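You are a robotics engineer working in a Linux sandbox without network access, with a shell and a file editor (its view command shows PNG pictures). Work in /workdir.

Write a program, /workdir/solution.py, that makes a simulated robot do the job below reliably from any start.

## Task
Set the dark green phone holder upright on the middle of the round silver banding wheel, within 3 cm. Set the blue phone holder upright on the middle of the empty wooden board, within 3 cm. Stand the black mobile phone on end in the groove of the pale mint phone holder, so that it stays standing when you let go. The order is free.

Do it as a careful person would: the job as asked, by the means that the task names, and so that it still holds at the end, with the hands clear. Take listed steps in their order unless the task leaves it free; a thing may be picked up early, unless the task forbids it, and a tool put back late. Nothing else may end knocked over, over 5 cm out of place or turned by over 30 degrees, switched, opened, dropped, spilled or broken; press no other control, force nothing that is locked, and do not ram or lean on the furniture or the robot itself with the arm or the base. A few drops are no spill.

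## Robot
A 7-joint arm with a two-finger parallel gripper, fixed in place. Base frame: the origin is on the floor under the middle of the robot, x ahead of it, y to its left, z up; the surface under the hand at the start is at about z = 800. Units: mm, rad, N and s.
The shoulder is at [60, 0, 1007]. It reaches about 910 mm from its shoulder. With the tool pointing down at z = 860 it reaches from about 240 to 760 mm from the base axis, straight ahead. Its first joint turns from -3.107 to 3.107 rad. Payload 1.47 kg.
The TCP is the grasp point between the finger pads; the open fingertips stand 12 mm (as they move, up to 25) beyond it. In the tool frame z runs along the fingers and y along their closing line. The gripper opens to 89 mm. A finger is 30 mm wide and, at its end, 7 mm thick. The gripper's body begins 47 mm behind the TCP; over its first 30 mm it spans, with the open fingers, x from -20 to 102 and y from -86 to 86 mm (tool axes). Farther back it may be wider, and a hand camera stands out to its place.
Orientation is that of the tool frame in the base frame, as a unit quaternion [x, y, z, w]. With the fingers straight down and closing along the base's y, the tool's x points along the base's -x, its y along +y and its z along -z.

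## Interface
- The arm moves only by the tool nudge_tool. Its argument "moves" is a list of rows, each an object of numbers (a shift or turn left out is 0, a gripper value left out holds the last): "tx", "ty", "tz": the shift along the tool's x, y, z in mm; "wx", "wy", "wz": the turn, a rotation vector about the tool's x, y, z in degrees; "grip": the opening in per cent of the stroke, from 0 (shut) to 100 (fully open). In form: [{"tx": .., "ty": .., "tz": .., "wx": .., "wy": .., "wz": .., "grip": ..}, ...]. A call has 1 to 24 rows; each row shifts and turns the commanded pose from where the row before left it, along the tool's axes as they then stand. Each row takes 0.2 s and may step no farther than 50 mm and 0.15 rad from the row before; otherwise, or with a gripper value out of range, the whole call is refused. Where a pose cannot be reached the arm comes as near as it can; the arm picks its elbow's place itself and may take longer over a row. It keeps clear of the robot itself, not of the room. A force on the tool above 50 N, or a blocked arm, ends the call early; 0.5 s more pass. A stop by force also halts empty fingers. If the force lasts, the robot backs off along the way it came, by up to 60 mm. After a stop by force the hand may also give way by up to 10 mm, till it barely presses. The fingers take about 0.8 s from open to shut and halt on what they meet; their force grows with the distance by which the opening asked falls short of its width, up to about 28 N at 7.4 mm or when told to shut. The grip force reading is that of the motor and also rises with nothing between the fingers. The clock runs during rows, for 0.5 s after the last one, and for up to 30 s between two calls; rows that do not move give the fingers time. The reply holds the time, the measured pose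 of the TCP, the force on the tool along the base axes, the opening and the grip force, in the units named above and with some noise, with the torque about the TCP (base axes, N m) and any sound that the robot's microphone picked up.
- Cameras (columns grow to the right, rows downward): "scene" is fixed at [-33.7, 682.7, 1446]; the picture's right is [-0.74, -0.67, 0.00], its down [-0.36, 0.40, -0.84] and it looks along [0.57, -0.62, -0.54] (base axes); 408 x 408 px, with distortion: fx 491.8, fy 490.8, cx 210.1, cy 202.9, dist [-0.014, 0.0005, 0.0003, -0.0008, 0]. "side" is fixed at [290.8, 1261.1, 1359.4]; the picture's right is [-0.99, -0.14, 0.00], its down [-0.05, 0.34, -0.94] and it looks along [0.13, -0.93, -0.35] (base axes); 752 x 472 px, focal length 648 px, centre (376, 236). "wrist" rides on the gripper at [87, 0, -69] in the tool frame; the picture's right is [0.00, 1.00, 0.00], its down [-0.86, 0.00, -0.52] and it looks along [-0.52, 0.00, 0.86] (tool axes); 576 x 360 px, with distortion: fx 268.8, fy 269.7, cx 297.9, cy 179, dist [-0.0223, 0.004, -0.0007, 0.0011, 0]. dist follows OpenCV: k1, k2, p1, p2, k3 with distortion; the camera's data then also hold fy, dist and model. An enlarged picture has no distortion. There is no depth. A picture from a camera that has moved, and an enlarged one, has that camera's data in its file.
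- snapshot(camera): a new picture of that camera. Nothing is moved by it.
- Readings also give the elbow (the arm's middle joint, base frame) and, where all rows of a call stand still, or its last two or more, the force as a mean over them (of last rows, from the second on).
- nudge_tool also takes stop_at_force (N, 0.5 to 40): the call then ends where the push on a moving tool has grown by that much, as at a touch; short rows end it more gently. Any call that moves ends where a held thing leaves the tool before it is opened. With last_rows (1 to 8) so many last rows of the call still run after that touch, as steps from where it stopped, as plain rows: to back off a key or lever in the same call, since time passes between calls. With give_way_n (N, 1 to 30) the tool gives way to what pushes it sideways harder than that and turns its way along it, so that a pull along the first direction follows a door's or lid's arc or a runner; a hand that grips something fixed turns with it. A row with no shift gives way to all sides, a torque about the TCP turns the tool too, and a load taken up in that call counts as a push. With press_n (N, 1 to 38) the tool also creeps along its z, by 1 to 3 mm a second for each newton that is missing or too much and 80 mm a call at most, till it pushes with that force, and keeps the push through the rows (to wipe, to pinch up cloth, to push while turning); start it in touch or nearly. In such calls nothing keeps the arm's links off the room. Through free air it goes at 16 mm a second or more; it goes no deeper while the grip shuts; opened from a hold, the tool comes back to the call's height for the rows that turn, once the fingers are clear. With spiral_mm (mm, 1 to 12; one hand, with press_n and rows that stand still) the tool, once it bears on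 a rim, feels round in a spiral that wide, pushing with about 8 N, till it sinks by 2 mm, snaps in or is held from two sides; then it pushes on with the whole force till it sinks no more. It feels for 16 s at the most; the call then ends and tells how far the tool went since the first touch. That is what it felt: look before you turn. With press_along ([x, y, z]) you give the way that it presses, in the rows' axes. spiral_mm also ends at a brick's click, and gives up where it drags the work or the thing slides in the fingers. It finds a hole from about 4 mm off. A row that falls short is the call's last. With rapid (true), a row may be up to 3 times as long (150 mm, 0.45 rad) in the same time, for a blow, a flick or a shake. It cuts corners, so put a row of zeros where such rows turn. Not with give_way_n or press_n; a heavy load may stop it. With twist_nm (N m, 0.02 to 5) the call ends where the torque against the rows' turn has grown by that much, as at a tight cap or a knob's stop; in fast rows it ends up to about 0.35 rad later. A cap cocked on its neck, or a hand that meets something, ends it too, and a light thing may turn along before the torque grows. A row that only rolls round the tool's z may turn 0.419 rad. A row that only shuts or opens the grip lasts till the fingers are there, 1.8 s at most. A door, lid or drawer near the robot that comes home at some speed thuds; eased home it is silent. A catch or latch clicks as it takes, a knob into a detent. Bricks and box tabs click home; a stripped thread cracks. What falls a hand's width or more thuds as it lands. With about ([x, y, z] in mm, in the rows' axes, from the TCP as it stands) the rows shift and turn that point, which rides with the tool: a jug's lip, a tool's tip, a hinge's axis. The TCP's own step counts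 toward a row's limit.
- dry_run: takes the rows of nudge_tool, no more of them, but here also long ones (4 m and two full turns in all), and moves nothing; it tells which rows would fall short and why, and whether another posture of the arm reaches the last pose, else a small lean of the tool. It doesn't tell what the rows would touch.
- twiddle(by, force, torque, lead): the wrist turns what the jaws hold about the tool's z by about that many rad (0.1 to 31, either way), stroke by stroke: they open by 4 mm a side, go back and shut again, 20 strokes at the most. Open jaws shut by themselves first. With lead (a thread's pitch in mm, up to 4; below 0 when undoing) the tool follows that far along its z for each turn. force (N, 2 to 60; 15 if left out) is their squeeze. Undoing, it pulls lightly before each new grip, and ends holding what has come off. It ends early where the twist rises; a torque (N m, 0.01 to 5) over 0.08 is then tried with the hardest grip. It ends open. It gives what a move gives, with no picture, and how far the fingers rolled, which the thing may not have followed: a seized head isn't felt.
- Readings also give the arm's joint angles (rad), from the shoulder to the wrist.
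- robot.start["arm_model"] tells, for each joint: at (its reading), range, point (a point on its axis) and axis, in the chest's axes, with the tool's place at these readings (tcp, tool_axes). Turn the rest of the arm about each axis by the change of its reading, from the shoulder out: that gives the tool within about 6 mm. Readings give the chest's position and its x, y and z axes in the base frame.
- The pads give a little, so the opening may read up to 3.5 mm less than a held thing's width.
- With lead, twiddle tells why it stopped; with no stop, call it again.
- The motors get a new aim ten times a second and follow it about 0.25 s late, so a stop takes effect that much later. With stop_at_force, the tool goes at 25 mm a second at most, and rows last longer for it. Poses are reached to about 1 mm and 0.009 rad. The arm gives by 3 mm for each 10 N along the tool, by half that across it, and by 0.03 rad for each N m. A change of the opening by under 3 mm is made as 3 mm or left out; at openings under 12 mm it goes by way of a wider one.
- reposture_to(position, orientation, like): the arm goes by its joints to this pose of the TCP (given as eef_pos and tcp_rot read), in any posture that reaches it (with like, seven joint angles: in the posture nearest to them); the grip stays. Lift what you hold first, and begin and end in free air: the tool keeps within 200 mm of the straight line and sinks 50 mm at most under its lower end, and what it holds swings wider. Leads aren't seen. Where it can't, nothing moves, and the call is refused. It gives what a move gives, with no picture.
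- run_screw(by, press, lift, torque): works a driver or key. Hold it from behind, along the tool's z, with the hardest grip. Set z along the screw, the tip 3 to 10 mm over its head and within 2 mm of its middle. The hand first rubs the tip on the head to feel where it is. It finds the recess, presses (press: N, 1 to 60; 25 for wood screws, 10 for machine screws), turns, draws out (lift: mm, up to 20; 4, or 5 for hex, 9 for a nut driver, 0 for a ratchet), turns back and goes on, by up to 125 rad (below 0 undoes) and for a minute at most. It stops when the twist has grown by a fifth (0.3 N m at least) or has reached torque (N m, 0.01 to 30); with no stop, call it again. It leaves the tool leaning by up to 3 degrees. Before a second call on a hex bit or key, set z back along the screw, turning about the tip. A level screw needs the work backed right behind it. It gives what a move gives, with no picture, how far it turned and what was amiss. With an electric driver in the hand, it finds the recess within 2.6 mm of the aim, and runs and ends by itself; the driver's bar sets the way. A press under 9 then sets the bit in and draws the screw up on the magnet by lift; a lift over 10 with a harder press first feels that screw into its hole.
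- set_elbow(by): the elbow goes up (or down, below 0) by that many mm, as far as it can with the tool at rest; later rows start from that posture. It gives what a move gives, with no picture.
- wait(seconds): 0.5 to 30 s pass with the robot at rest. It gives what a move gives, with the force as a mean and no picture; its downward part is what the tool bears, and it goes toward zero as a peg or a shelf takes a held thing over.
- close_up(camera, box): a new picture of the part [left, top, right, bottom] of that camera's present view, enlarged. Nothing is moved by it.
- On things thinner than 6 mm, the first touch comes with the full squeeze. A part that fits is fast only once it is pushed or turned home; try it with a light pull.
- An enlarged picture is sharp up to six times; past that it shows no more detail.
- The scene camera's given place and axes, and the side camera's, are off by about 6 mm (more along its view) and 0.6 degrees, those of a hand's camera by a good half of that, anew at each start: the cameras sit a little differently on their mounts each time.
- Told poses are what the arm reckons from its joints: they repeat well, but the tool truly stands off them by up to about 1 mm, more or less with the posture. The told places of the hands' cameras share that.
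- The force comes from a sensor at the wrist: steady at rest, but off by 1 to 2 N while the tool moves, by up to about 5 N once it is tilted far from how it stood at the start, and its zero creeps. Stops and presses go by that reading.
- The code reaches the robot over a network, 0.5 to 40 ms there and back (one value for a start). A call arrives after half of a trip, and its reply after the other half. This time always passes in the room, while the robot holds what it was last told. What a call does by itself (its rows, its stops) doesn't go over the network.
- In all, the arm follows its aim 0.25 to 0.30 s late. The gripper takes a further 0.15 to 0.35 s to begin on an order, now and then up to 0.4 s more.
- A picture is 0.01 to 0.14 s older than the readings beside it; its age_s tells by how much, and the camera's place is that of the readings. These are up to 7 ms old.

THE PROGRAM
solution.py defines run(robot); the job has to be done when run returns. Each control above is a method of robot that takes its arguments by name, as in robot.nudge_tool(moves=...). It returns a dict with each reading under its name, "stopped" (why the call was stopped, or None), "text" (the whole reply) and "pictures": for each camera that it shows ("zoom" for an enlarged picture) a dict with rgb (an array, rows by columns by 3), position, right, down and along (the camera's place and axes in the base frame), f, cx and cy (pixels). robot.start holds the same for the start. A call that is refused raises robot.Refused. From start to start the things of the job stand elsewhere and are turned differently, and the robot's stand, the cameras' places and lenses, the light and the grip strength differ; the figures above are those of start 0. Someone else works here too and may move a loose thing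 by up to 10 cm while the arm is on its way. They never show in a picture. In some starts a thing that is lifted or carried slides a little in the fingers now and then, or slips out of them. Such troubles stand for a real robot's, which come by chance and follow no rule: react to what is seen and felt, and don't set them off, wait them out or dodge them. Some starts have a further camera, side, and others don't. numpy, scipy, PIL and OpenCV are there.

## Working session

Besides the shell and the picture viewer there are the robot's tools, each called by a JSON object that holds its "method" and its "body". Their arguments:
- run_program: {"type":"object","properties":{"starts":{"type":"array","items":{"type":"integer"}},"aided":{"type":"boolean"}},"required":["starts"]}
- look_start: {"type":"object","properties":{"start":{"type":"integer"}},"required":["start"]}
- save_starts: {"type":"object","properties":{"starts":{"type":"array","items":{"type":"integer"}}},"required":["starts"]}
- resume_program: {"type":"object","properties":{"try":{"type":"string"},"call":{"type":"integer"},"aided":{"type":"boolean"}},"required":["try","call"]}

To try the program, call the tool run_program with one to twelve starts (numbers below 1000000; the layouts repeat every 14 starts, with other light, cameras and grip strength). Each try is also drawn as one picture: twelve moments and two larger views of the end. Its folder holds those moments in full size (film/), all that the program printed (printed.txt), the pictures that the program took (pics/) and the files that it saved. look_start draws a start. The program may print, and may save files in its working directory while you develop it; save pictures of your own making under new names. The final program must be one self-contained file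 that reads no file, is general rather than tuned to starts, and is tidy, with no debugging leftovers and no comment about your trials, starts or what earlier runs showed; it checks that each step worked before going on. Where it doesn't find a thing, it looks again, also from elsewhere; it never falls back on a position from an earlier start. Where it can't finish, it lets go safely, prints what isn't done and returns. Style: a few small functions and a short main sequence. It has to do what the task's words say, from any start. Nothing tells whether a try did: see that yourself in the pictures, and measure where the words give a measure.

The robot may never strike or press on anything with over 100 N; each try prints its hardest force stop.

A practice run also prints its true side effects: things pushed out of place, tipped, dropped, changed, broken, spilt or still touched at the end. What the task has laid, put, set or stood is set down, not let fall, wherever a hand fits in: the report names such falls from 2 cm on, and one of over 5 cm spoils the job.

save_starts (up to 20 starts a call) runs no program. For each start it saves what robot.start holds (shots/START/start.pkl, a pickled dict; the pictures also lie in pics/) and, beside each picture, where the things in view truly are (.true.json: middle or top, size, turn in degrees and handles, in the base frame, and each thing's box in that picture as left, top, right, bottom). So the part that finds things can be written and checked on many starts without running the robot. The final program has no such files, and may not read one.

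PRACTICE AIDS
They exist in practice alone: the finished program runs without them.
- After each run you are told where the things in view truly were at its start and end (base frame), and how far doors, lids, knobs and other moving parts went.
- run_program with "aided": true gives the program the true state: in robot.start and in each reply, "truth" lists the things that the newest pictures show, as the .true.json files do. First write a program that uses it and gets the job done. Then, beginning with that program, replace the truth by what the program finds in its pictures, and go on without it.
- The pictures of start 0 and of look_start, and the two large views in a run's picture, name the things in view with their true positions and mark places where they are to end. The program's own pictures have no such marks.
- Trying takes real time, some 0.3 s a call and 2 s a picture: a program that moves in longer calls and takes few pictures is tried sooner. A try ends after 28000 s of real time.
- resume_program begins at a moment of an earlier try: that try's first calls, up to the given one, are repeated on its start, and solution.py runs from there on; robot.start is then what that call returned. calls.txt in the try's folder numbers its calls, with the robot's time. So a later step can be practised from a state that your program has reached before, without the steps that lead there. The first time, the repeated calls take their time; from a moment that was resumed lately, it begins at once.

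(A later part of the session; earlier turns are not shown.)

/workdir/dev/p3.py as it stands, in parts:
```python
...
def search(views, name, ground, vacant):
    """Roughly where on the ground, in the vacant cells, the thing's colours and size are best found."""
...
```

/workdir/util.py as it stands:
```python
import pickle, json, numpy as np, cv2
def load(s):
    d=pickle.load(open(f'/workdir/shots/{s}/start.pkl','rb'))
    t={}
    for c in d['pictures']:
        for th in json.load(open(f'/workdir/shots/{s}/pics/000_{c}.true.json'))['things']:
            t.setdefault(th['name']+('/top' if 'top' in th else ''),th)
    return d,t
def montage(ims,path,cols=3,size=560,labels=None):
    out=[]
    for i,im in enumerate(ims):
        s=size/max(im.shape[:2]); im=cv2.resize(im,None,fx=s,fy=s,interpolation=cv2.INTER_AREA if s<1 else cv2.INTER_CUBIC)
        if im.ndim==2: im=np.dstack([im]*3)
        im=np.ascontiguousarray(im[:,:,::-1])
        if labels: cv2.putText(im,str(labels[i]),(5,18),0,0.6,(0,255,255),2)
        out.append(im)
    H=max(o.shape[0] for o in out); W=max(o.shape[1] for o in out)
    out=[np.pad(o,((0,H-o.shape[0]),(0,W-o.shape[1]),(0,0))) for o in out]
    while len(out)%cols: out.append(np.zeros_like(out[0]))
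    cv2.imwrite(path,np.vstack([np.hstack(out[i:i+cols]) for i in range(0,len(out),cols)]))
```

{"method": "run_program", "body": {"starts": [14,15,16,17,18,19,20,21,22,23,24,25]}}

```text
start 14: the program ran to its end; ended at 259 s after 201 calls; force stops 0; side effects: none; picture: runs/008_start14/film.png
truly, at the start (base frame, mm): dark green phone holder middle [589.0, 169.0, 817.0], turned -41.0 degrees; banding wheel top top [640.0, -170.0, 860.0], turned -90.0 degrees; blue phone holder middle [715.0, 147.0, 818.0], turned 52.0 degrees; ware board top [344.0, 82.0, 812.0], turned 90.0 degrees; mobile phone middle [556.0, 351.0, 805.0], turned -8.0 degrees; mint phone holder groove top [430.0, 350.0, 806.0], turned -90.0 degrees; mint phone holder middle [430.0, 358.0, 820.0], turned -90.0 degrees; ware board middle [344.0, 82.0, 806.0], turned 90.0 degrees
truly, at the end (base frame, mm): dark green phone holder middle [644.0, -171.0, 877.0], turned -42.0 degrees; banding wheel top top [640.0, -170.0, 860.0], turned -90.0 degrees; blue phone holder middle [345.0, 81.0, 830.0], turned 142.0 degrees; ware board top [344.0, 82.0, 812.0], turned 90.0 degrees; mobile phone middle [432.0, 377.0, 878.0], turned 0.0 degrees; mint phone holder groove top [430.0, 350.0, 806.0], turned -90.0 degrees; needle tool middle [561.0, 21.0, 805.0], turned -138.0 degrees; lime green phone holder middle [775.0, 325.0, 820.0], turned -171.0 degrees; mint phone holder middle [430.0, 359.0, 820.0], turned -90.0 degrees; banding wheel middle [640.0, -170.0, 854.0], turned to -0.4 degrees (shut 0.0, open 360.0); lime glaze jar lid middle [965.0, 220.0, 889.0], turned -90.0 degrees; mint glaze jar lid middle [973.0, 105.0, 889.0], turned -96.0 degrees; ware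 board middle [344.0, 82.0, 806.0], turned 90.0 degrees; black glaze brush middle [814.0, -75.0, 806.0], turned -87.0 degrees; banding wheel base middle [640.0, -170.0, 820.0], turned -90.0 degrees
truly, parts that move: banding wheel turns from 0 (shut) to 360 (open) degrees: 0 at the start, -0.4 to 0 on the way, -0.4 at the end; kiln door latch turns from 0 (shut) to 90 (open) degrees: -0 at the start, -0 to -0 on the way, -0 at the end; phone side button slides from 0 (shut) to 1 (open) mm: -0 at the start, -0 to -0 on the way, -0 at the end; volume down button slides from 0 (shut) to 1 (open) mm: -0 at the start, -0 to -0 on the way, -0 at the end; volume up button slides from 0 (shut) to 1 (open) mm: -0 at the start, -0 to -0 on the way, -0 at the end
Done: both holders are in place and the phone stands in the groove.

start 15: the program ran to its end; ended at 266 s after 209 calls; force stops 0; side effects: none; picture: runs/008_start15/film.png
truly, at the start (base frame, mm): dark green phone holder middle [705.0, 256.0, 817.0], turned 82.0 degrees; banding wheel top top [690.0, -170.0, 860.0], turned -90.0 degrees; blue phone holder middle [753.0, 76.0, 818.0], turned 134.0 degrees; ware board top [368.0, -89.0, 812.0], turned -85.0 degrees; mobile phone middle [565.0, 178.0, 805.0], turned -35.0 degrees; mint phone holder groove top [480.0, 350.0, 806.0], turned -90.0 degrees; mint phone holder middle [480.0, 358.0, 820.0], turned -90.0 degrees; clay slab middle [570.0, 680.0, 815.0]
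truly, at the end (base frame, mm): dark green phone holder middle [691.0, -170.0, 877.0], turned 87.0 degrees; banding wheel top top [690.0, -170.0, 860.0], turned -90.0 degrees; blue phone holder middle [368.0, -89.0, 830.0], turned 134.0 degrees; ware board top [368.0, -89.0, 812.0], turned -85.0 degrees; mobile phone middle [481.0, 378.0, 878.0], turned 0.0 degrees; mint phone holder groove top [480.0, 351.0, 806.0], turned -90.0 degrees; needle tool middle [611.0, 21.0, 805.0], turned -138.0 degrees; mint phone holder middle [480.0, 359.0, 820.0], turned -90.0 degrees; lime green phone holder middle [825.0, 325.0, 820.0], turned -171.0 degrees; banding wheel middle [690.0, -170.0, 854.0], turned to -0.4 degrees (shut 0.0, open 360.0)
truly, parts that move: banding wheel turns from 0 (shut) to 360 (open) degrees: 0 at the start, -0.4 to 0 on the way, -0.4 at the end; phone side button slides from 0 (shut) to 1 (open) mm: -0 at the start, -0 to -0 on the way, -0 at the end; kiln door latch turns from 0 (shut) to 90 (open) degrees: -0 at the start, -0 to -0 on the way, -0 at the end; volume up button slides from 0 (shut) to 1 (open) mm: -0 at the start, -0 to -0 on the way, -0 at the end; volume down button slides from 0 (shut) to 1 (open) mm: -0 at the start, -0 to -0 on the way, -0 at the end
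Done: both holders are in place and the phone stands in the groove.

start 16: the program ran to its end; ended at 264 s after 202 calls; force stops 0; side effects: none; picture: runs/008_start16/film.png
truly, at the start (base frame, mm): dark green phone holder middle [734.0, 132.0, 817.0], turned 74.0 degrees; banding wheel top top [640.0, -120.0, 860.0], turned -90.0 degrees; blue phone holder middle [695.0, 249.0, 818.0], turned 4.0 degrees; ware board top [316.0, 61.0, 812.0], turned -84.0 degrees; mobile phone middle [586.0, 305.0, 806.0], turned -3.0 degrees; mint phone holder groove top [430.0, 400.0, 806.0], turned -90.0 degrees; mint phone holder middle [430.0, 408.0, 820.0], turned -90.0 degrees; ware board middle [316.0, 61.0, 806.0], turned -84.0 degrees
truly, at the end (base frame, mm): dark green phone holder middle [640.0, -120.0, 877.0], turned 73.0 degrees; banding wheel top top [640.0, -120.0, 860.0], turned -91.0 degrees; blue phone holder middle [316.0, 62.0, 830.0], turned -116.0 degrees; ware board top [316.0, 61.0, 812.0], turned -84.0 degrees; mobile phone middle [430.0, 428.0, 878.0], turned 0.0 degrees; mint phone holder groove top [430.0, 401.0, 806.0], turned -90.0 degrees; needle tool middle [561.0, 71.0, 805.0], turned -138.0 degrees; banding wheel middle [640.0, -120.0, 854.0], turned to -0.6 degrees (shut 0.0, open 360.0); lime green phone holder middle [775.0, 375.0, 820.0], turned -171.0 degrees; black glaze brush middle [814.0, -25.0, 806.0], turned -87.0 degrees; banding wheel base middle [640.0, -120.0, 820.0], turned -90.0 degrees; mint glaze jar lid middle [973.0, 155.0, 889.0], turned -96.0 degrees; lime glaze jar lid middle [965.0, 270.0, 889.0], turned -90.0 degrees; red glaze brush middle [859.0, -20.0, 806.0], turned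 -82.0 degrees; mint phone holder middle [430.0, 410.0, 820.0], turned -90.0 degrees; ware board middle [316.0, 61.0, 806.0], turned -84.0 degrees
truly, parts that move: banding wheel turns from 0 (shut) to 360 (open) degrees: 0 at the start, -0.6 to 0 on the way, -0.6 at the end; kiln door latch turns from 0 (shut) to 90 (open) degrees: -0 at the start, -0 to -0 on the way, -0 at the end; phone side button slides from 0 (shut) to 1 (open) mm: -0 at the start, -0 to -0 on the way, -0 at the end; volume down button slides from 0 (shut) to 1 (open) mm: -0 at the start, -0 to -0 on the way, -0 at the end; volume up button slides from 0 (shut) to 1 (open) mm: -0 at the start, -0 to -0 on the way, -0 at the end
Done: both holders are in place and the phone stands in the groove.

start 17: the program ran to its end; ended at 264 s after 195 calls; force stops 0; side effects: none; picture: runs/008_start17/film.png
truly, at the start (base frame, mm): dark green phone holder middle [729.0, 236.0, 817.0], turned -93.0 degrees; banding wheel top top [690.0, -170.0, 860.0], turned -90.0 degrees; blue phone holder middle [765.0, -5.0, 818.0], turned -25.0 degrees; ware board top [351.0, -98.0, 812.0], turned -168.0 degrees; mobile phone middle [636.0, 255.0, 806.0], turned -3.0 degrees; mint phone holder groove top [480.0, 350.0, 806.0], turned -90.0 degrees; ware board middle [351.0, -98.0, 806.0], turned -168.0 degrees; needle tool middle [611.0, 21.0, 805.0], turned -138.0 degrees; mint phone holder middle [480.0, 358.0, 820.0], turned -90.0 degrees
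truly, at the end (base frame, mm): dark green phone holder middle [690.0, -170.0, 877.0], turned -93.0 degrees; banding wheel top top [690.0, -170.0, 860.0], turned -90.0 degrees; blue phone holder middle [349.0, -99.0, 830.0], turned 126.0 degrees; ware board top [351.0, -98.0, 812.0], turned -168.0 degrees; mobile phone middle [476.0, 380.0, 878.0], turned 0.0 degrees; mint phone holder groove top [480.0, 353.0, 806.0], turned -90.0 degrees; needle tool middle [611.0, 21.0, 805.0], turned -138.0 degrees; mint phone holder middle [480.0, 361.0, 820.0], turned -90.0 degrees; lime green phone holder middle [825.0, 325.0, 820.0], turned -171.0 degrees; banding wheel middle [690.0, -170.0, 854.0], turned to -0.2 degrees (shut 0.0, open 360.0)
truly, parts that move: banding wheel turns from 0 (shut) to 360 (open) degrees: 0 at the start, -0.3 to 0 on the way, -0.2 at the end; phone side button slides from 0 (shut) to 1 (open) mm: -0 at the start, -0 to -0 on the way, -0 at the end; volume down button slides from 0 (shut) to 1 (open) mm: -0 at the start, -0 to -0 on the way, -0 at the end; volume up button slides from 0 (shut) to 1 (open) mm: -0 at the start, -0 to -0 on the way, -0 at the end
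  stopped 171 stopped in row 7: the held thing left the tool; the commande
Setback: a move was stopped: stopped in row 7: the held thing left the tool; the commanded pose is now the measured one
Done: both holders are in place and the phone stands in the groove.

start 18: the program ran to its end; ended at 278 s after 211 calls; force stops 0; side effects: none; picture: runs/008_start18/film.png
truly, at the start (base frame, mm): dark green phone holder middle [803.0, 158.0, 817.0], turned -138.0 degrees; banding wheel top top [640.0, -220.0, 860.0], turned -90.0 degrees; blue phone holder middle [709.0, 37.0, 818.0], turned -118.0 degrees; ware board top [352.0, -94.0, 812.0], turned -99.0 degrees; mobile phone middle [581.0, 351.0, 805.0], turned 143.0 degrees; mint phone holder groove top [430.0, 300.0, 806.0], turned -90.0 degrees; mint phone holder middle [430.0, 308.0, 820.0], turned -90.0 degrees; phone side button middle [537.0, 357.0, 806.0], slid to -0.0 (shut 0.0, open 1.0); clay slab middle [520.0, 630.0, 815.0]; slab board middle [565.0, 630.0, 806.0], turned -90.0 degrees; slab guide stick middle [630.0, 622.0, 815.0], turned -90.0 degrees; slab guide stick middle [658.0, 630.0, 815.0], turned -91.0 degrees
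truly, at the end (base frame, mm): dark green phone holder middle [640.0, -220.0, 877.0], turned -137.0 degrees; banding wheel top top [640.0, -220.0, 860.0], turned -90.0 degrees; blue phone holder middle [354.0, -94.0, 830.0], turned -147.0 degrees; ware board top [352.0, -94.0, 812.0], turned -99.0 degrees; mobile phone middle [429.0, 328.0, 878.0], turned 1.0 degrees; mint phone holder groove top [430.0, 301.0, 806.0], turned -89.0 degrees; phone side button middle [468.0, 337.0, 898.0], slid to -0.0 (shut 0.0, open 1.0); needle tool middle [561.0, -29.0, 805.0], turned -138.0 degrees; lime green phone holder middle [775.0, 275.0, 820.0], turned -171.0 degrees; mint phone holder middle [430.0, 310.0, 820.0], turned -89.0 degrees; lime glaze jar lid middle [965.0, 170.0, 889.0], turned -90.0 degrees; mint glaze jar lid middle [973.0, 55.0, 889.0], turned -96.0 degrees; green glaze jar lid middle [973.0, 285.0, 889.0], turned -81.0 degrees; lime glaze jar middle [965.0, 170.0, 846.0], turned -90.0 degrees
truly, parts that move: phone side button slides from 0 (shut) to 1 (open) mm: -0 at the start, -0 to -0 on the way, -0 at the end; banding wheel turns from 0 (shut) to 360 (open) degrees: 0 at the start, -0.1 to 0.3 on the way, -0.1 at the end; volume down button slides from 0 (shut) to 1 (open) mm: -0 at the start, -0 to -0 on the way, -0 at the end; volume up button slides from 0 (shut) to 1 (open) mm: -0 at the start, -0 to -0 on the way, -0 at the end
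Done: both holders are in place and the phone stands in the groove.

start 19: the program ran to its end; ended at 267 s after 200 calls; force stops 0; side effects: none; picture: runs/008_start19/film.png
truly, at the start (base frame, mm): dark green phone holder middle [693.0, -21.0, 817.0], turned 113.0 degrees; banding wheel top top [640.0, -220.0, 860.0], turned -90.0 degrees; blue phone holder middle [600.0, 184.0, 818.0], turned 40.0 degrees; ware board top [322.0, -73.0, 812.0], turned -93.0 degrees; mobile phone middle [620.0, 327.0, 805.0], turned -125.0 degrees; mint phone holder groove top [430.0, 300.0, 806.0], turned -90.0 degrees; ware board middle [322.0, -73.0, 806.0], turned -93.0 degrees; banding wheel middle [640.0, -220.0, 854.0], turned to 0.0 degrees (shut 0.0, open 360.0); needle tool middle [561.0, -29.0, 805.0], turned -138.0 degrees; banding wheel base middle [640.0, -220.0, 820.0], turned -90.0 degrees; bisque phone holder middle [500.0, -399.0, 818.0], turned -10.0 degrees
truly, at the end (base frame, mm): dark green phone holder middle [639.0, -219.0, 877.0], turned 113.0 degrees; banding wheel top top [640.0, -220.0, 860.0], turned -89.0 degrees; blue phone holder middle [320.0, -71.0, 830.0], turned 130.0 degrees; ware board top [322.0, -73.0, 812.0], turned -93.0 degrees; mobile phone middle [430.0, 327.0, 878.0], turned 0.0 degrees; mint phone holder groove top [430.0, 299.0, 806.0], turned -90.0 degrees; needle tool middle [561.0, -29.0, 805.0], turned -138.0 degrees; lime green phone holder middle [775.0, 275.0, 820.0], turned -171.0 degrees; mint phone holder middle [430.0, 308.0, 820.0], turned -90.0 degrees; lime glaze jar lid middle [965.0, 170.0, 889.0], turned -90.0 degrees; mint glaze jar lid middle [973.0, 55.0, 889.0],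 turned -96.0 degrees; green glaze jar lid middle [973.0, 285.0, 889.0], turned -81.0 degrees; lime glaze jar middle [965.0, 170.0, 846.0], turned -90.0 degrees
truly, parts that move: banding wheel turns from 0 (shut) to 360 (open) degrees: 0 at the start, -0.4 to 0.8 on the way, 0.8 at the end; phone side button slides from 0 (shut) to 1 (open) mm: -0 at the start, -0 to -0 on the way, -0 at the end; volume up button slides from 0 (shut) to 1 (open) mm: -0 at the start, -0 to -0 on the way, -0 at the end
Done: both holders are in place and the phone stands in the groove.

start 20: the program ran to its end; ended at 342 s after 254 calls; force stops 0; side effects: none; picture: runs/008_start20/film.png
truly, at the start (base frame, mm): dark green phone holder middle [704.0, 264.0, 817.0], turned -92.0 degrees; banding wheel top top [640.0, -120.0, 860.0], turned -90.0 degrees; blue phone holder middle [807.0, 194.0, 818.0], turned 81.0 degrees; ware board top [304.0, 114.0, 812.0], turned -106.0 degrees; mobile phone middle [551.0, 263.0, 805.0], turned -32.0 degrees; mint phone holder groove top [430.0, 400.0, 806.0], turned -90.0 degrees; ware board middle [304.0, 114.0, 806.0], turned -106.0 degrees; needle tool middle [561.0, 71.0, 805.0], turned -138.0 degrees
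truly, at the end (base frame, mm): dark green phone holder middle [639.0, -118.0, 877.0], turned -108.0 degrees; banding wheel top top [640.0, -120.0, 860.0], turned -91.0 degrees; blue phone holder middle [303.0, 115.0, 830.0], turned -8.0 degrees; ware board top [304.0, 114.0, 812.0], turned -106.0 degrees; mobile phone middle [429.0, 428.0, 878.0], turned 0.0 degrees; mint phone holder groove top [430.0, 401.0, 806.0], turned -90.0 degrees; needle tool middle [561.0, 71.0, 805.0], turned -138.0 degrees; banding wheel middle [640.0, -120.0, 854.0], turned to -0.7 degrees (shut 0.0, open 360.0); lime green phone holder middle [775.0, 375.0, 820.0], turned -171.0 degrees; black glaze brush middle [814.0, -25.0, 806.0], turned -87.0 degrees; banding wheel base middle [640.0, -120.0, 820.0], turned -90.0 degrees; mint glaze jar lid middle [973.0, 155.0, 889.0], turned -96.0 degrees; lime glaze jar lid middle [965.0, 270.0, 889.0], turned -90.0 degrees; red glaze brush middle [859.0, -20.0, 806.0], turned -82.0 degrees; mint phone holder middle [430.0, 409.0, 820.0], turned -90.0 degrees; ware board middle [304.0, 114.0, 806.0], turned -106.0 degrees
truly, parts that move: banding wheel turns from 0 (shut) to 360 (open) degrees: 0 at the start, -0.7 to 0.7 on the way, -0.7 at the end; kiln door latch turns from 0 (shut) to 90 (open) degrees: -0 at the start, -0 to -0 on the way, -0 at the end; phone side button slides from 0 (shut) to 1 (open) mm: -0 at the start, -0 to -0 on the way, -0 at the end; volume down button slides from 0 (shut) to 1 (open) mm: -0 at the start, -0 to -0 on the way, -0 at the end; volume up button slides from 0 (shut) to 1 (open) mm: -0 at the start, -0 to -0 on the way, -0 at the end
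  stopped 46 stopped in row 8: the held thing left the tool; the commande
Setback: a move was stopped: stopped in row 8: the held thing left the tool; the commanded pose is now the measured one
Done: both holders are in place and the phone stands in the groove.

start 21: the program ran to its end; ended at 385 s after 289 calls; force stops 0; side effects: none; picture: runs/008_start21/film.png
truly, at the start (base frame, mm): dark green phone holder middle [700.0, 42.0, 817.0], turned -25.0 degrees; banding wheel top top [640.0, -170.0, 860.0], turned -90.0 degrees; blue phone holder middle [818.0, 212.0, 818.0], turned 163.0 degrees; ware board top [327.0, -93.0, 812.0], turned -115.0 degrees; mobile phone middle [591.0, 294.0, 805.0], turned 46.0 degrees; mint phone holder groove top [430.0, 350.0, 806.0], turned -90.0 degrees; mint phone holder middle [430.0, 358.0, 820.0], turned -90.0 degrees; needle tool middle [561.0, 21.0, 805.0], turned -138.0 degrees; ware board middle [327.0, -93.0, 806.0], turned -115.0 degrees
truly, at the end (base frame, mm): dark green phone holder middle [640.0, -172.0, 877.0], turned -24.0 degrees; banding wheel top top [640.0, -170.0, 860.0], turned -90.0 degrees; blue phone holder middle [322.0, -92.0, 830.0], turned -62.0 degrees; ware board top [327.0, -93.0, 812.0], turned -115.0 degrees; mobile phone middle [430.0, 378.0, 878.0], turned 0.0 degrees; mint phone holder groove top [430.0, 350.0, 806.0], turned -90.0 degrees; needle tool middle [561.0, 21.0, 805.0], turned -138.0 degrees; lime green phone holder middle [775.0, 325.0, 820.0], turned -171.0 degrees; mint phone holder middle [430.0, 359.0, 820.0], turned -90.0 degrees; lime glaze jar lid middle [965.0, 220.0, 889.0], turned -90.0 degrees; banding wheel middle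 [640.0, -170.0, 854.0], turned to 0.3 degrees (shut 0.0, open 360.0); mint glaze jar lid middle [973.0, 105.0, 889.0], turned -96.0 degrees; black glaze brush middle [814.0, -75.0, 806.0], turned -87.0 degrees; banding wheel base middle [640.0, -170.0, 820.0], turned -90.0 degrees
truly, parts that move: banding wheel turns from 0 (shut) to 360 (open) degrees: 0 at the start, 0 to 0.5 on the way, 0.3 at the end; volume down button slides from 0 (shut) to 1 (open) mm: -0 at the start, -0 to -0 on the way, -0 at the end; volume up button slides from 0 (shut) to 1 (open) mm: -0 at the start, -0 to -0 on the way, -0 at the end; phone side button slides from 0 (shut) to 1 (open) mm: -0 at the start, -0 to -0 on the way, -0 at the end
  stopped 34 stopped in row 7: the held thing left the tool; the commande
Setback: a move was stopped: stopped in row 7: the held thing left the tool; the commanded pose is now the measured one
  stopped 136 stopped in row 9: the held thing left the tool; the commande
Setback: a move was stopped: stopped in row 9: the held thing left the tool; the commanded pose is now the measured one
Done: both holders are in place and the phone stands in the groove.

start 22: the program ran to its end; ended at 318 s after 228 calls; force stops 0; side effects: none; picture: runs/008_start22/film.png
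truly, at the start (base frame, mm): dark green phone holder middle [679.0, 60.0, 817.0], turned -175.0 degrees; banding wheel top top [640.0, -170.0, 860.0], turned -90.0 degrees; blue phone holder middle [622.0, 381.0, 818.0], turned -56.0 degrees; ware board top [360.0, 107.0, 812.0], turned 96.0 degrees; mobile phone middle [586.0, 202.0, 805.0], turned 70.0 degrees; mint phone holder groove top [430.0, 350.0, 806.0], turned -90.0 degrees; bisque phone holder middle [500.0, -349.0, 818.0], turned -10.0 degrees; banding wheel middle [640.0, -170.0, 854.0], turned to 0.0 degrees (shut 0.0, open 360.0); banding wheel base middle [640.0, -170.0, 820.0], turned -90.0 degrees; damp clay phone holder middle [639.0, -351.0, 819.0], turned 10.0 degrees; needle tool middle [561.0, 21.0, 805.0], turned -138.0 degrees; phone charging pad middle [580.0, -515.0, 805.0], turned -90.0 degrees; ware board middle [360.0, 107.0, 806.0], turned 96.0 degrees
truly, at the end (base frame, mm): dark green phone holder middle [639.0, -173.0, 877.0], turned -174.0 degrees; banding wheel top top [640.0, -170.0, 860.0], turned -90.0 degrees; blue phone holder middle [359.0, 106.0, 830.0], turned -90.0 degrees; ware board top [360.0, 107.0, 812.0], turned 96.0 degrees; mobile phone middle [431.0, 378.0, 878.0], turned 0.0 degrees; mint phone holder groove top [430.0, 351.0, 806.0], turned -90.0 degrees; needle tool middle [561.0, 21.0, 805.0], turned -138.0 degrees; phone side button middle [470.0, 387.0, 898.0], slid to -0.0 (shut 0.0, open 1.0); lime green phone holder middle [775.0, 325.0, 820.0], turned -171.0 degrees; ware board middle [360.0, 107.0, 806.0], turned 96.0 degrees; banding wheel middle [640.0, -170.0, 854.0], turned to -0.1 degrees (shut 0.0, open 360.0); mint phone holder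 middle [430.0, 360.0, 820.0], turned -90.0 degrees; lime glaze jar lid middle [965.0, 220.0, 889.0], turned -90.0 degrees; mint glaze jar lid middle [973.0, 105.0, 889.0], turned -96.0 degrees; black glaze brush middle [814.0, -75.0, 806.0], turned -87.0 degrees; banding wheel base middle [640.0, -170.0, 820.0], turned -90.0 degrees
truly, parts that move: banding wheel turns from 0 (shut) to 360 (open) degrees: 0 at the start, -0.2 to 0 on the way, -0.1 at the end; volume up button slides from 0 (shut) to 1 (open) mm: -0 at the start, -0 to -0 on the way, -0 at the end; volume down button slides from 0 (shut) to 1 (open) mm: -0 at the start, -0 to -0 on the way, -0 at the end; kiln door latch turns from 0 (shut) to 90 (open) degrees: -0 at the start, -0 to -0 on the way, -0 at the end; phone side button slides from 0 (shut) to 1 (open) mm: -0 at the start, -0 to -0 on the way, -0 at the end
  stopped 85 stopped in row 10: the held thing left the tool; the command
Setback: a move was stopped: stopped in row 10: the held thing left the tool; the commanded pose is now the measured one
Done: both holders are in place and the phone stands in the groove.

start 23: the program ran to its end; ended at 288 s after 214 calls; force stops 0; side effects: none; picture: runs/008_start23/film.png
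truly, at the start (base frame, mm): dark green phone holder middle [730.0, 88.0, 817.0], turned -83.0 degrees; banding wheel top top [640.0, -170.0, 860.0], turned -90.0 degrees; blue phone holder middle [854.0, 153.0, 818.0], turned -62.0 degrees; ware board top [352.0, 71.0, 812.0], turned 95.0 degrees; mobile phone middle [552.0, 350.0, 805.0], turned -161.0 degrees; mint phone holder groove top [430.0, 350.0, 806.0], turned -90.0 degrees; ware board middle [352.0, 71.0, 806.0], turned 95.0 degrees; banding wheel middle [640.0, -170.0, 854.0], turned to 0.0 degrees (shut 0.0, open 360.0); bisque phone holder middle [500.0, -349.0, 818.0], turned -10.0 degrees; needle tool middle [561.0, 21.0, 805.0], turned -138.0 degrees; banding wheel base middle [640.0, -170.0, 820.0], turned -90.0 degrees; damp clay phone holder middle [640.0, -351.0, 819.0], turned 10.0 degrees
truly, at the end (base frame, mm): dark green phone holder middle [640.0, -169.0, 877.0], turned -83.0 degrees; banding wheel top top [640.0, -170.0, 860.0], turned -90.0 degrees; blue phone holder middle [353.0, 73.0, 830.0], turned 29.0 degrees; ware board top [352.0, 71.0, 812.0], turned 95.0 degrees; mobile phone middle [430.0, 380.0, 878.0], turned 0.0 degrees; mint phone holder groove top [430.0, 353.0, 806.0], turned -90.0 degrees; needle tool middle [561.0, 21.0, 805.0], turned -138.0 degrees; lime green phone holder middle [775.0, 325.0, 820.0], turned -171.0 degrees; banding wheel middle [640.0, -170.0, 854.0], turned to 0.1 degrees (shut 0.0, open 360.0); mint phone holder middle [430.0, 361.0, 820.0], turned -90.0 degrees; lime glaze jar lid middle [965.0, 220.0, 889.0], turned -90.0 degrees; ware board middle [352.0, 71.0, 806.0], turned 95.0 degrees; mint glaze jar lid middle [973.0, 105.0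, 889.0], turned -96.0 degrees; black glaze brush middle [814.0, -75.0, 806.0], turned -87.0 degrees; banding wheel base middle [640.0, -170.0, 820.0], turned -90.0 degrees
truly, parts that move: banding wheel turns from 0 (shut) to 360 (open) degrees: 0 at the start, 0 to 0.1 on the way, 0.1 at the end; kiln door latch turns from 0 (shut) to 90 (open) degrees: -0 at the start, -0 to -0 on the way, -0 at the end; volume up button slides from 0 (shut) to 1 (open) mm: -0 at the start, -0 to -0 on the way, -0 at the end; phone side button slides from 0 (shut) to 1 (open) mm: -0 at the start, -0 to -0 on the way, -0 at the end; volume down button slides from 0 (shut) to 1 (open) mm: -0 at the start, -0 to -0 on the way, -0 at the end
Done: both holders are in place and the phone stands in the groove.

start 24: the program ran to its end; ended at 460 s after 333 calls; force stops 0; side effects: none; picture: runs/008_start24/film.png
truly, at the start (base frame, mm): dark green phone holder middle [735.0, -78.0, 817.0], turned -113.0 degrees; banding wheel top top [640.0, -370.0, 860.0], turned -90.0 degrees; blue phone holder middle [806.0, 225.0, 818.0], turned -89.0 degrees; ware board top [324.0, -253.0, 812.0], turned 6.0 degrees; mobile phone middle [599.0, 72.0, 805.0], turned 171.0 degrees; mint phone holder groove top [430.0, 150.0, 806.0], turned -90.0 degrees; mint phone holder middle [430.0, 158.0, 820.0], turned -90.0 degrees; needle tool middle [561.0, -179.0, 805.0], turned -138.0 degrees; ware board middle [324.0, -253.0, 806.0], turned 6.0 degrees
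truly, at the end (base frame, mm): dark green phone holder middle [644.0, -371.0, 877.0], turned -113.0 degrees; banding wheel top top [640.0, -370.0, 860.0], turned -90.0 degrees; blue phone holder middle [326.0, -256.0, 830.0], turned -120.0 degrees; ware board top [324.0, -253.0, 812.0], turned 6.0 degrees; mobile phone middle [431.0, 177.0, 878.0], turned 0.0 degrees; mint phone holder groove top [430.0, 150.0, 806.0], turned -90.0 degrees; lime green phone holder middle [775.0, 125.0, 820.0], turned -171.0 degrees; mint phone holder middle [430.0, 158.0, 820.0], turned -90.0 degrees; green glaze jar lid middle [973.0, 135.0, 889.0], turned -81.0 degrees; blue glaze jar lid middle [965.0, 250.0, 889.0], turned -81.0 degrees; lime glaze jar lid middle [965.0, 20.0, 889.0], turned -90.0 degrees; thick dowel middle [789.0, 410.0, 813.0], turned -86.0 degrees; slab guide stick middle [630.0, 472.0, 815.0], turned -90.0 degrees; needle tool middle [561.0, -179.0, 805.0], turned -138.0 degrees
truly, parts that move: banding wheel turns from 0 (shut) to 360 (open) degrees: 0 at the start, 0 to 0.3 on the way, -0 at the end; volume up button slides from 0 (shut) to 1 (open) mm: -0 at the start, -0 to -0 on the way, -0 at the end; volume down button slides from 0 (shut) to 1 (open) mm: -0 at the start, -0 to -0 on the way, -0 at the end; phone side button slides from 0 (shut) to 1 (open) mm: -0 at the start, -0 to -0 on the way, -0 at the end
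  stopped 141 stopped in row 7: the held thing left the tool; the commande
Setback: a move was stopped: stopped in row 7: the held thing left the tool; the commanded pose is now the measured one
  stopped 240 stopped in row 8: the held thing left the tool; the commande
Setback: a move was stopped: stopped in row 8: the held thing left the tool; the commanded pose is now the measured one
Done: both holders are in place and the phone stands in the groove.

start 25: the program ran to its end; ended at 623 s after 462 calls; force stops 0; side effects: none; picture: runs/008_start25/film.png
truly, at the start (base frame, mm): dark green phone holder middle [595.0, 437.0, 817.0], turned 74.0 degrees; banding wheel top top [690.0, -170.0, 860.0], turned -90.0 degrees; blue phone holder middle [910.0, 193.0, 818.0], turned -161.0 degrees; ware board top [379.0, -103.0, 812.0], turned 102.0 degrees; mobile phone middle [745.0, 111.0, 805.0], turned 166.0 degrees; mint phone holder groove top [480.0, 350.0, 806.0], turned -90.0 degrees; mint phone holder middle [480.0, 358.0, 820.0], turned -90.0 degrees; needle tool middle [611.0, 21.0, 805.0], turned -138.0 degrees
truly, at the end (base frame, mm): dark green phone holder middle [690.0, -170.0, 877.0], turned 76.0 degrees; banding wheel top top [690.0, -170.0, 860.0], turned -91.0 degrees; blue phone holder middle [925.0, 209.0, 818.0], turned -179.0 degrees; ware board top [379.0, -103.0, 812.0], turned 102.0 degrees; mobile phone middle [481.0, 378.0, 878.0], turned 0.0 degrees; mint phone holder groove top [480.0, 351.0, 806.0], turned -90.0 degrees; needle tool middle [611.0, 21.0, 805.0], turned -138.0 degrees; phone side button middle [519.0, 387.0, 898.0], slid to -0.0 (shut 0.0, open 1.0); mint phone holder middle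 [480.0, 359.0, 820.0], turned -90.0 degrees; lime green phone holder middle [825.0, 325.0, 820.0], turned -171.0 degrees; banding wheel middle [690.0, -170.0, 854.0], turned to -0.7 degrees (shut 0.0, open 360.0)
truly, parts that move: banding wheel turns from 0 (shut) to 360 (open) degrees: 0 at the start, -0.7 to 0 on the way, -0.7 at the end; kiln door latch turns from 0 (shut) to 90 (open) degrees: -0 at the start, -0 to -0 on the way, -0 at the end; phone side button slides from 0 (shut) to 1 (open) mm: -0 at the start, -0 to -0 on the way, -0 at the end; volume up button slides from 0 (shut) to 1 (open) mm: -0 at the start, -0 to -0 on the way, -0 at the end
  stopped 33 stopped in row 6: the held thing left the tool; the commande
Setback: a move was stopped: stopped in row 6: the held thing left the tool; the commanded pose is now the measured one
  stopped 136 stopped in row 4: the held thing left the tool; the commande
Setback: a move was stopped: stopped in row 4: the held thing left the tool; the commanded pose is now the measured one
Setback: there is no room or reach to grip the blue holder
Setback: there is no room or reach to grip the blue holder
  stopped 229 stopped in row 8: the held thing left the tool; the commande
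Setback: a move was stopped: stopped in row 8: the held thing left the tool; the commanded pose is now the measured one
Setback: there is no room or reach to grip the blue holder
Setback: there is no room or reach to grip the blue holder
Setback: there is no room or reach to grip the blue holder
Setback: there is no room or reach to grip the blue holder
Setback: there is no room or reach to grip the blue holder
Setback: there is no room or reach to grip the blue holder
Not done: the blue holder is not on the empty board.
```

```bash
cd /workdir; cut -c1-170 runs/008_start25/events.txt | grep -v "standing" | grep "blue\|SETBACK\|plan" | head -50; cat dev/show.py dev/off.py dev/plantest.py
```

```text
20 21.9 locate blue 6 [910.1, 193.4, 800.0, -160.6, 0.0] 0.91
20 21.9 plan green at [-16.0, 0.0, 21.0] head 180 tilt 0 turn 0 lift 48 cpu 2.0
33 49.1 SETBACK a move was stopped: stopped in row 6: the held thing left the tool; the commanded pose is now the measured one
58 80.7 locate blue 7 [910.2, 193.2, 800.0, -160.5, 0.0] 0.92
58 80.7 plan green at [-16.0, 0.0, 21.0] head 180 tilt 0 turn 0 lift 48 cpu 1.7
123 163.8 locate blue 7 [910.2, 193.1, 800.0, -160.7, 0.0] 0.92
123 163.8 plan blue at [-3.0, -0.0, 25.0] head 180 tilt 60 turn 60 lift 34 cpu 6.2
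127 180.4 locate blue 1 [909.1, 192.4, 800.0, -160.5, 0.0] 0.94
131 183.5 locate blue 1 [909.1, 192.6, 800.0, -160.5, 0.0] 0.93
136 191.6 SETBACK a move was stopped: stopped in row 4: the held thing left the tool; the commanded pose is now the measured one
161 221.7 locate blue 7 [924.9, 210.3, 800.0, -179.5, 0.0] 0.92
161 221.7 SETBACK there is no room or reach to grip the blue holder
184 252.2 locate blue 7 [925.1, 210.2, 800.0, -179.5, 0.0] 0.93
184 252.2 SETBACK there is no room or reach to grip the blue holder
207 282.2 locate blue 7 [924.9, 210.2, 800.0, -179.5, 0.0] 0.92
211 291.6 plan phone at [-13.0, 0.0, 20.0] head 0 tilt -9 turn 194 lift 66 cpu 0.7
229 315.5 SETBACK a move was stopped: stopped in row 8: the held thing left the tool; the commanded pose is now the measured one
254 344.2 locate blue 7 [925.1, 210.3, 800.0, -179.6, 0.0] 0.92
258 355.3 plan phone at [-13.0, 0.0, 20.0] head 0 tilt -9 turn 173 lift 66 cpu 0.9
324 442.3 locate blue 7 [925.3, 210.2, 800.0, -179.5, 0.0] 0.92
324 442.3 SETBACK there is no room or reach to grip the blue holder
347 472.3 locate blue 7 [925.0, 210.1, 800.0, -179.4, 0.0] 0.92
347 472.3 SETBACK there is no room or reach to grip the blue holder
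370 502.9 locate blue 7 [925.3, 210.2, 800.0, -179.4, 0.0] 0.93
370 502.9 SETBACK there is no room or reach to grip the blue holder
393 533.3 locate blue 7 [925.3, 210.2, 800.0, -179.6, 0.0] 0.92
393 533.3 SETBACK there is no room or reach to grip the blue holder
416 563.9 locate blue 7 [925.0, 210.0, 800.0, -179.5, 0.0] 0.93
416 563.9 SETBACK there is no room or reach to grip the blue holder
439 593.2 locate blue 7 [924.9, 210.2, 800.0, -179.5, 0.0] 0.92
439 593.2 SETBACK there is no room or reach to grip the blue holder
462 623.1 locate blue 7 [925.3, 210.1, 800.0, -179.5, 0.0] 0.93
import sys,pickle; sys.path.insert(0,'/workdir')
from util import *
d=pickle.load(open(f'runs/{sys.argv[1]}/log.pkl','rb'))
L=d['log']; idx=[int(a) for a in sys.argv[2:]]
montage([L[i]['pic']['rgb'] for i in idx],'/tmp/m.png',cols=3,size=576,labels=[f"{i}:{L[i]['n']}" for i in idx])
print(len(L))
import sys,pickle,glob,time; sys.path.insert(0,'/workdir')
from util import *
import numpy as np
np.set_printoptions(suppress=True,precision=2,linewidth=190)
NAMES={'green':'dark green phone holder','blue':'blue phone holder','phone':'mobile phone','board':'ware board','wheel':'banding wheel base','mint':'mint phone holder','lime':'lime green phone holder'}
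RUNS=['004_start0']+[f'005_start{i}' for i in range(1,13)]
def build(*parts):
    g={}
    for p in parts: exec(compile(open(f'/workdir/dev/{p}.py').read(),p,'exec'),g)
    return g
def getlog(run): return pickle.load(open(f'/workdir/runs/{run}/log.pkl','rb'))
def truths(tr):
    T={t['name']:t for t in tr if 'centre' in t}
    return {k:T[n] for k,n in NAMES.items() if n in T}
def toolof(l):
    from scipy.spatial.transform import Rotation
    T=np.eye(4); T[:3,:3]=Rotation.from_quat(l['read']['tcp_rot']).as_matrix(); T[:3,3]=l['read']['eef_pos']; return T
def wristlog(run): return [l for l in getlog(run)['log'] if l['kw']=={'camera':'wrist'}]
def prep(g,run):
    L=wristlog(run); R=[g['undistorted'](l['pic']) for l in L]; tools=[toolof(l) for l in L]
    mount=g['mount_error'](R[:6],tools[:6]); tab=np.median([v.colours[:200] for v in R[:6]],(0,1,2))
    return L,[g['corrected'](v,mount,tab,t,l['read']['grip_width']) for v,t,l in zip(R,tools,L)],mount
def tpose(g,k,t): return g['frame'](*t['centre'][:2],t['foot_top_z'][0],t['yaw']+(90 if k=='phone' else 0))
import sys,time; sys.path.insert(0,'/workdir')
from util import *
exec(''.join(open(f'/workdir/dev/p{k}.py').read() for k in (1,2,4)))
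np.set_printoptions(suppress=True,precision=2,linewidth=170)
NAMES={'green':'dark green phone holder','blue':'blue phone holder','phone':'mobile phone','board':'ware board/top','wheel':'banding wheel top/top'}
class W:
    def __init__(s,t):
        s.table=800.; s.poses={}
        for k,n in NAMES.items():
            c=t[n].get('centre',t[n].get('top')); s.poses[k]=frame(c[0],c[1],800,t[n]['yaw']+(90 if k=='phone' else 0))
        g=t['mint phone holder groove/top']['top']; s.poses['mint']=frame(g[0],g[1]+8,800,-90)
    def obstacles(s,but=(),only=None):
        return cKDTree(np.vstack([apply(p,solid(k)) for k,p in s.poses.items() if k not in but and (only is None or k in only)]),balanced_tree=False)
def tilt(T): return np.degrees(np.arcsin(T[2,0]))
if __name__=='__main__':
  for s in map(int,sys.argv[1:]):
    d,t=load(s); w=W(t); m=Kinematics(d)
    for name,base in (('green','wheel'),('blue','board'),('phone',None)):
        t0=time.time()
        try:
            p=make_plan(m,w,name,phone_grips() if base is None else holder_grips(name),phone_goals(w) if base is None else holder_goals(name,base,w))
            print(s,name,'tilt %.0f hd %.0f w %.0f'%(tilt(p.grip.tool),yaw_of(p.grip.tool),p.grip.width),'turn %.0f z %.0f'%(p.goal.turn,p.lift),p.posture,'cost %.1f t %.1f'%(p.goal.cost,time.time()-t0))
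            if base: w.poses[name]=goal_pose(p.goal)
        except Setback as e: print(s,name,e)
```

View /workdir/runs/008_start25/film.png

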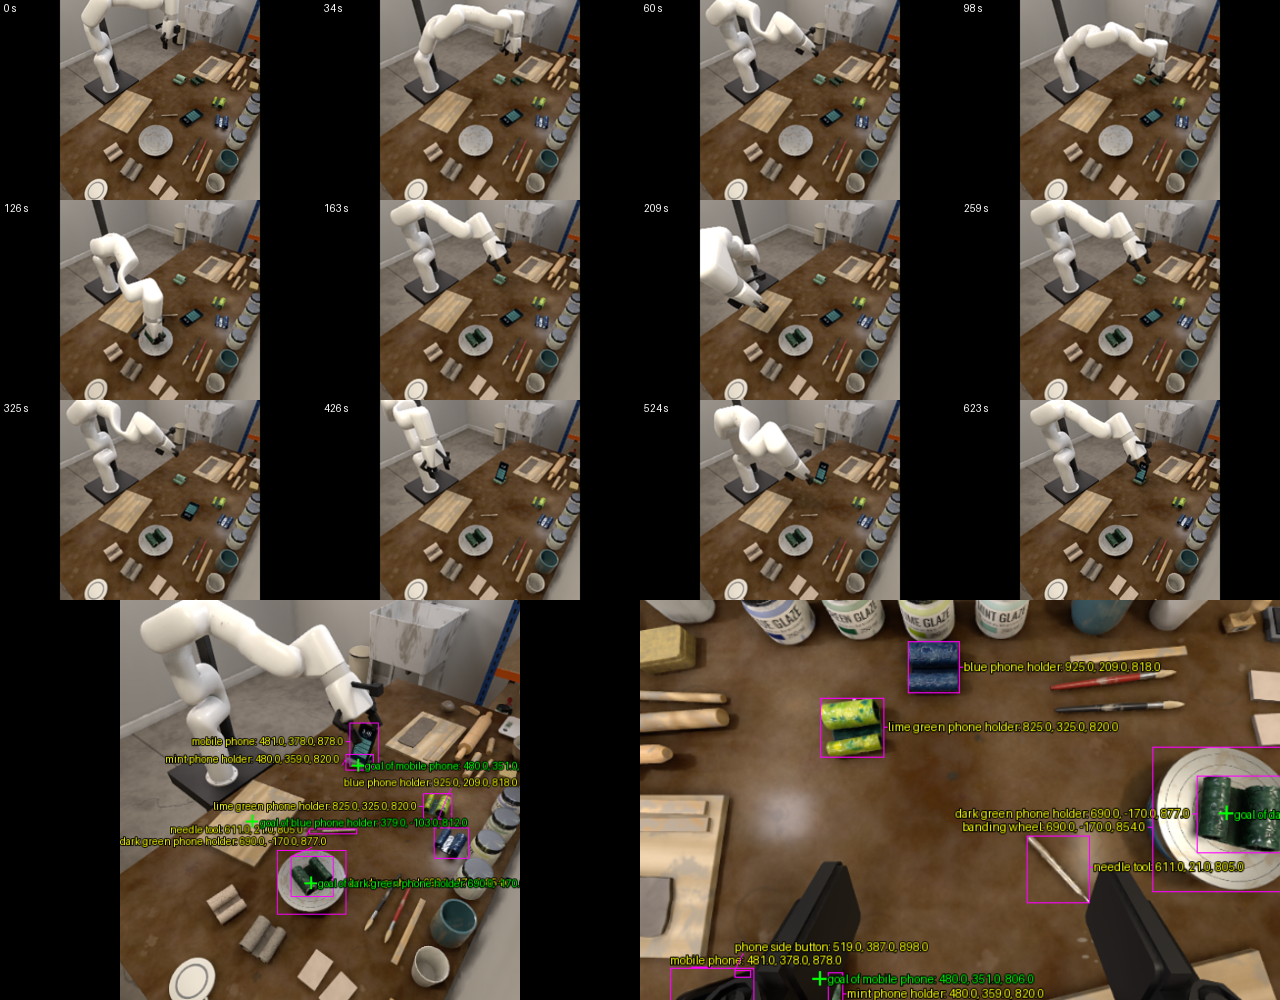

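```bash
cd /workdir; cat > dev/moves.py <<'EOF'
import sys,re,ast,glob,numpy as np
for d in sorted(sum((glob.glob(f'/workdir/runs/{p}_start*') for p in sys.argv[1:]),[]),key=lambda s:int(s.split('start')[1])):
    last={};held={};why=''
    for line in open(d+'/events.txt'):
        w=line.split(None,3)
        if len(w)<4: continue
        if w[2]=='SETBACK': why='slip' if 'left' in w[3] else 'other'
        if w[2]=='plan': plan=w[3].strip()
        if w[2]=='check':
            n=w[3].split()[0]; last[n]=ast.literal_eval(re.search(r'\[.*?\]',w[3]).group()); held[n]=True
        if w[2]=='locate':
            n=w[3].split()[0]; m=re.search(r'\[.*?\]',w[3])
            if not m:
                if n!='lime': print(d[-11:],w[0],n,'NOT FOUND',w[3].strip())
                continue
            p=ast.literal_eval(m.group())
            if n in last:
                dd=np.hypot(p[0]-last[n][0],p[1]-last[n][1]); da=(p[3]-last[n][3]+180)%360-180
                if dd>8 or (abs(da)>10 and n not in('wheel',)): print(d[-11:],w[0],n,'slip ' if why=='slip' else 'mover' if not why else why,last[n][:4],'->',p[:4],'d %.0f r %.0f->%.0f turn %.0f'%(dd,np.hypot(*last[n][:2]),np.hypot(*p[:2]),da))
            last[n]=p
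        if w[2]=='plan': why=''
EOF
python3 dev/moves.py 006 007 008
```

```text
/007_start3 28 green mover [729.9, 236.5, 800.0, -93.2] -> [733.7, 304.0, 800.0, -92.7] d 68 r 767->794 turn 0
/007_start5 177 phone slip  [621.1, 326.3, 864.9, -34.9] -> [540.1, 343.0, 800.0, 6.7] d 83 r 702->640 turn 42
/007_start8 59 green slip  [680.4, 60.0, 800.0, -175.0] -> [746.4, 76.1, 800.0, 179.2] d 68 r 683->750 turn -6
/007_start9 28 green mover [729.5, 88.1, 800.0, -83.3] -> [696.6, 168.9, 800.0, -84.6] d 87 r 735->717 turn -1
008_start15 28 green mover [704.9, 257.2, 800.0, 82.3] -> [718.1, 326.4, 800.0, 86.3] d 70 r 750->789 turn 4
008_start20 28 green mover [703.6, 264.5, 800.0, -92.5] -> [672.3, 208.9, 800.0, -85.9] d 64 r 752->704 turn 7
008_start20 71 green slip  [672.3, 207.2, 865.3, -86.0] -> [672.4, 192.5, 800.0, -79.3] d 15 r 704->699 turn 7
008_start21 59 green slip  [699.8, 40.8, 800.0, -25.1] -> [685.6, 45.1, 800.0, -25.2] d 15 r 701->687 turn -0
008_start21 121 blue mover [817.5, 210.7, 800.0, 163.3] -> [822.9, 136.1, 800.0, 168.7] d 75 r 844->834 turn 5
008_start21 161 blue slip  [822.8, 136.2, 832.7, 167.7] -> [754.2, 95.5, 800.0, 147.2] d 80 r 834->760 turn -20
008_start22 110 blue slip  [621.5, 379.5, 833.4, -55.5] -> [538.4, 307.4, 800.0, -60.3] d 110 r 728->620 turn -5
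008_start23 28 green mover [730.1, 87.2, 800.0, -83.0] -> [707.7, 183.0, 800.0, -82.8] d 98 r 735->731 turn 0
008_start24 83 blue NOT FOUND blue 1 None 0.0
008_start24 105 wheel mover [643.9, -370.5, 800.0, 0.0] -> [106.0, 23.8, 800.0, 0.0] d 667 r 743->109 turn 0
008_start24 105 green NOT FOUND green 7 None 0.2
008_start24 105 blue mover [806.8, 224.0, 800.0, -88.9] -> [727.9, 281.7, 800.0, -88.0] d 98 r 837->781 turn 1
008_start24 120 green NOT FOUND green 12 None 0.42
008_start24 166 wheel slip  [105.7, 21.7, 800.0, 0.0] -> [643.9, -370.4, 800.0, 0.0] d 666 r 108->743 turn 0
008_start24 166 blue slip  [643.5, 173.4, 836.7, -94.4] -> [593.6, 136.3, 800.0, -119.5] d 62 r 666->609 turn -25
008_start25 58 green slip  [593.3, 437.0, 800.0, 74.1] -> [589.9, 429.3, 800.0, 75.9] d 8 r 737->730 turn 2
008_start25 161 blue slip  [909.1, 192.6, 800.0, -160.5] -> [924.9, 210.3, 800.0, -179.5] d 24 r 929->949 turn -19
008_start25 254 phone slip  [743.6, 111.2, 863.3, -103.7] -> [712.2, 151.6, 800.0, -83.4] d 51 r 752->728 turn 20
```

```bash
cd /workdir; cut -c1-130 runs/008_start24/events.txt | sed -n 1,62p | grep -v "check\|standing"; python3 - <<'EOF'
import pickle
d=pickle.load(open('/workdir/runs/008_start24/log.pkl','rb'))
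print([(i,l['n']) for i,l in enumerate(d['log'])][:40])
EOF
```

```text
20 23.1 locate wheel 6 [643.9, -371.0, 800.0, 0.0, 0.0] 0.95
20 23.1 locate board 6 [324.6, -256.1, 800.0, 5.9, 0.0] 0.83
20 23.1 locate phone 6 [601.6, 72.1, 800.0, -98.7, 0.0] 0.8
20 23.1 locate lime 6 [777.4, 125.0, 800.0, -170.6, 0.0] 0.75
20 23.1 locate green 6 [737.5, -77.2, 800.0, -113.3, 0.0] 0.75
20 23.1 locate blue 6 [809.4, 225.4, 800.0, -88.1, 0.0] 0.89
20 23.1 locate mint 6 [432.2, 157.5, 800.0, -89.7, 0.0] 0.92
20 23.1 plan green at [-16.0, 0.0, 21.0] head 0 tilt 0 turn 0 lift 66 cpu 1.2
24 36.7 locate green 1 [734.7, -78.2, 800.0, -112.5, 0.0] 0.81
28 40.8 locate green 1 [735.1, -78.8, 800.0, -112.1, 0.0] 0.81
44 59.9 confirm wheel [0.96, 0.92]
75 97.2 locate wheel 7 [643.9, -370.5, 800.0, 0.0, 0.0] 0.67
75 97.2 locate board 7 [324.9, -256.1, 800.0, 5.8, 0.0] 0.82
75 97.2 locate phone 7 [601.9, 71.9, 800.0, -98.6, 0.0] 0.82
75 97.2 locate lime 7 [778.0, 125.2, 800.0, -170.6, 0.0] 0.73
75 97.2 locate green 7 [647.4, -369.2, 860.0, -113.5, 0.0] 0.63
75 97.2 locate blue 7 [809.9, 225.7, 800.0, -88.4, 0.0] 0.88
75 97.2 locate mint 7 [432.5, 157.6, 800.0, -89.7, 0.0] 0.92
75 97.2 plan blue at [-20.0, -5.0, 38.0] head 90 tilt 42 turn 60 lift 66 cpu 1.7
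79 108.9 locate blue 1 [806.8, 224.0, 800.0, -88.9, 0.0] 0.89
83 113.0 locate blue 1 None 0.0
105 140.3 locate wheel 7 [106.0, 23.8, 800.0, 0.0, 0.0] 0.63
105 140.3 locate board 7 [325.1, -256.1, 800.0, 5.7, 0.0] 0.8
105 140.3 locate phone 7 [602.3, 72.2, 800.0, -98.8, 0.0] 0.84
105 140.3 locate lime 7 [778.0, 124.5, 800.0, -170.9, 0.0] 0.73
105 140.3 locate green 7 None 0.2
105 140.3 locate blue 7 [727.9, 281.7, 800.0, -88.0, 0.0] 0.86
105 140.3 locate mint 7 [432.4, 157.7, 800.0, -90.0, 0.0] 0.92
120 158.7 locate wheel 12 [105.7, 21.7, 800.0, 0.0, 0.0] 0.63
120 158.7 locate board 12 [324.5, -256.3, 800.0, 5.7, 0.0] 0.8
120 158.7 locate phone 12 [601.7, 70.0, 800.0, -98.7, 0.0] 0.79
120 158.7 locate lime 12 [776.9, 123.0, 800.0, -170.9, 0.0] 0.67
120 158.7 locate green 12 None 0.42
120 158.7 locate blue 12 [727.4, 281.1, 800.0, -87.5, 0.0] 0.86
120 158.7 locate mint 12 [431.9, 155.7, 800.0, -89.8, 0.0] 0.93
120 158.7 plan blue at [-7.0, -0.0, 25.0] head 180 tilt 24 turn -30 lift 34 cpu 4.3
124 179.3 locate blue 1 [724.7, 281.1, 800.0, -88.4, 0.0] 0.9
128 183.4 locate blue 1 [724.1, 281.1, 800.0, -88.3, 0.0] 0.92
141 199.7 SETBACK a move was stopped: stopped in row 7: the held thing left the tool; the commanded pose is now the measured one
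166 228.4 locate wheel 7 [643.9, -370.4, 800.0, 0.0, 0.0] 0.67
166 228.4 locate board 7 [325.0, -256.2, 800.0, 5.9, 0.0] 0.81
166 228.4 locate phone 7 [601.4, 71.7, 800.0, -97.9, 0.0] 0.6
166 228.4 locate lime 7 [777.9, 124.6, 800.0, -170.9, 0.0] 0.73
166 228.4 locate green 7 [647.4, -369.2, 860.0, -113.4, 0.0] 0.67
166 228.4 locate blue 7 [593.6, 136.3, 800.0, -119.5, 0.0] 0.81
166 228.4 locate mint 7 [432.7, 157.9, 800.0, -89.6, 0.0] 0.93
166 228.4 plan blue at [-10.0, 0.0, 31.0] head 180 tilt 0 turn 0 lift 34 cpu 6.3
170 245.4 locate blue 1 [589.3, 133.4, 800.0, -119.5, 0.0] 0.82
174 248.5 locate blue 1 [588.9, 132.7, 800.0, -119.8, 0.0] 0.75
[(0, 5), (1, 8), (2, 11), (3, 14), (4, 17), (5, 20), (6, 24), (7, 28), (8, 33), (9, 36), (10, 39), (11, 42), (12, 44), (13, 50), (14, 57), (15, 60), (16, 63), (17, 66), (18, 69), (19, 72), (20, 75), (21, 79), (22, 83), (23, 87), (24, 90), (25, 93), (26, 96), (27, 99), (28, 102), (29, 105), (30, 108), (31, 111), (32, 114), (33, 117), (34, 120), (35, 124), (36, 128), (37, 137), (38, 140), (39, 148)]
```

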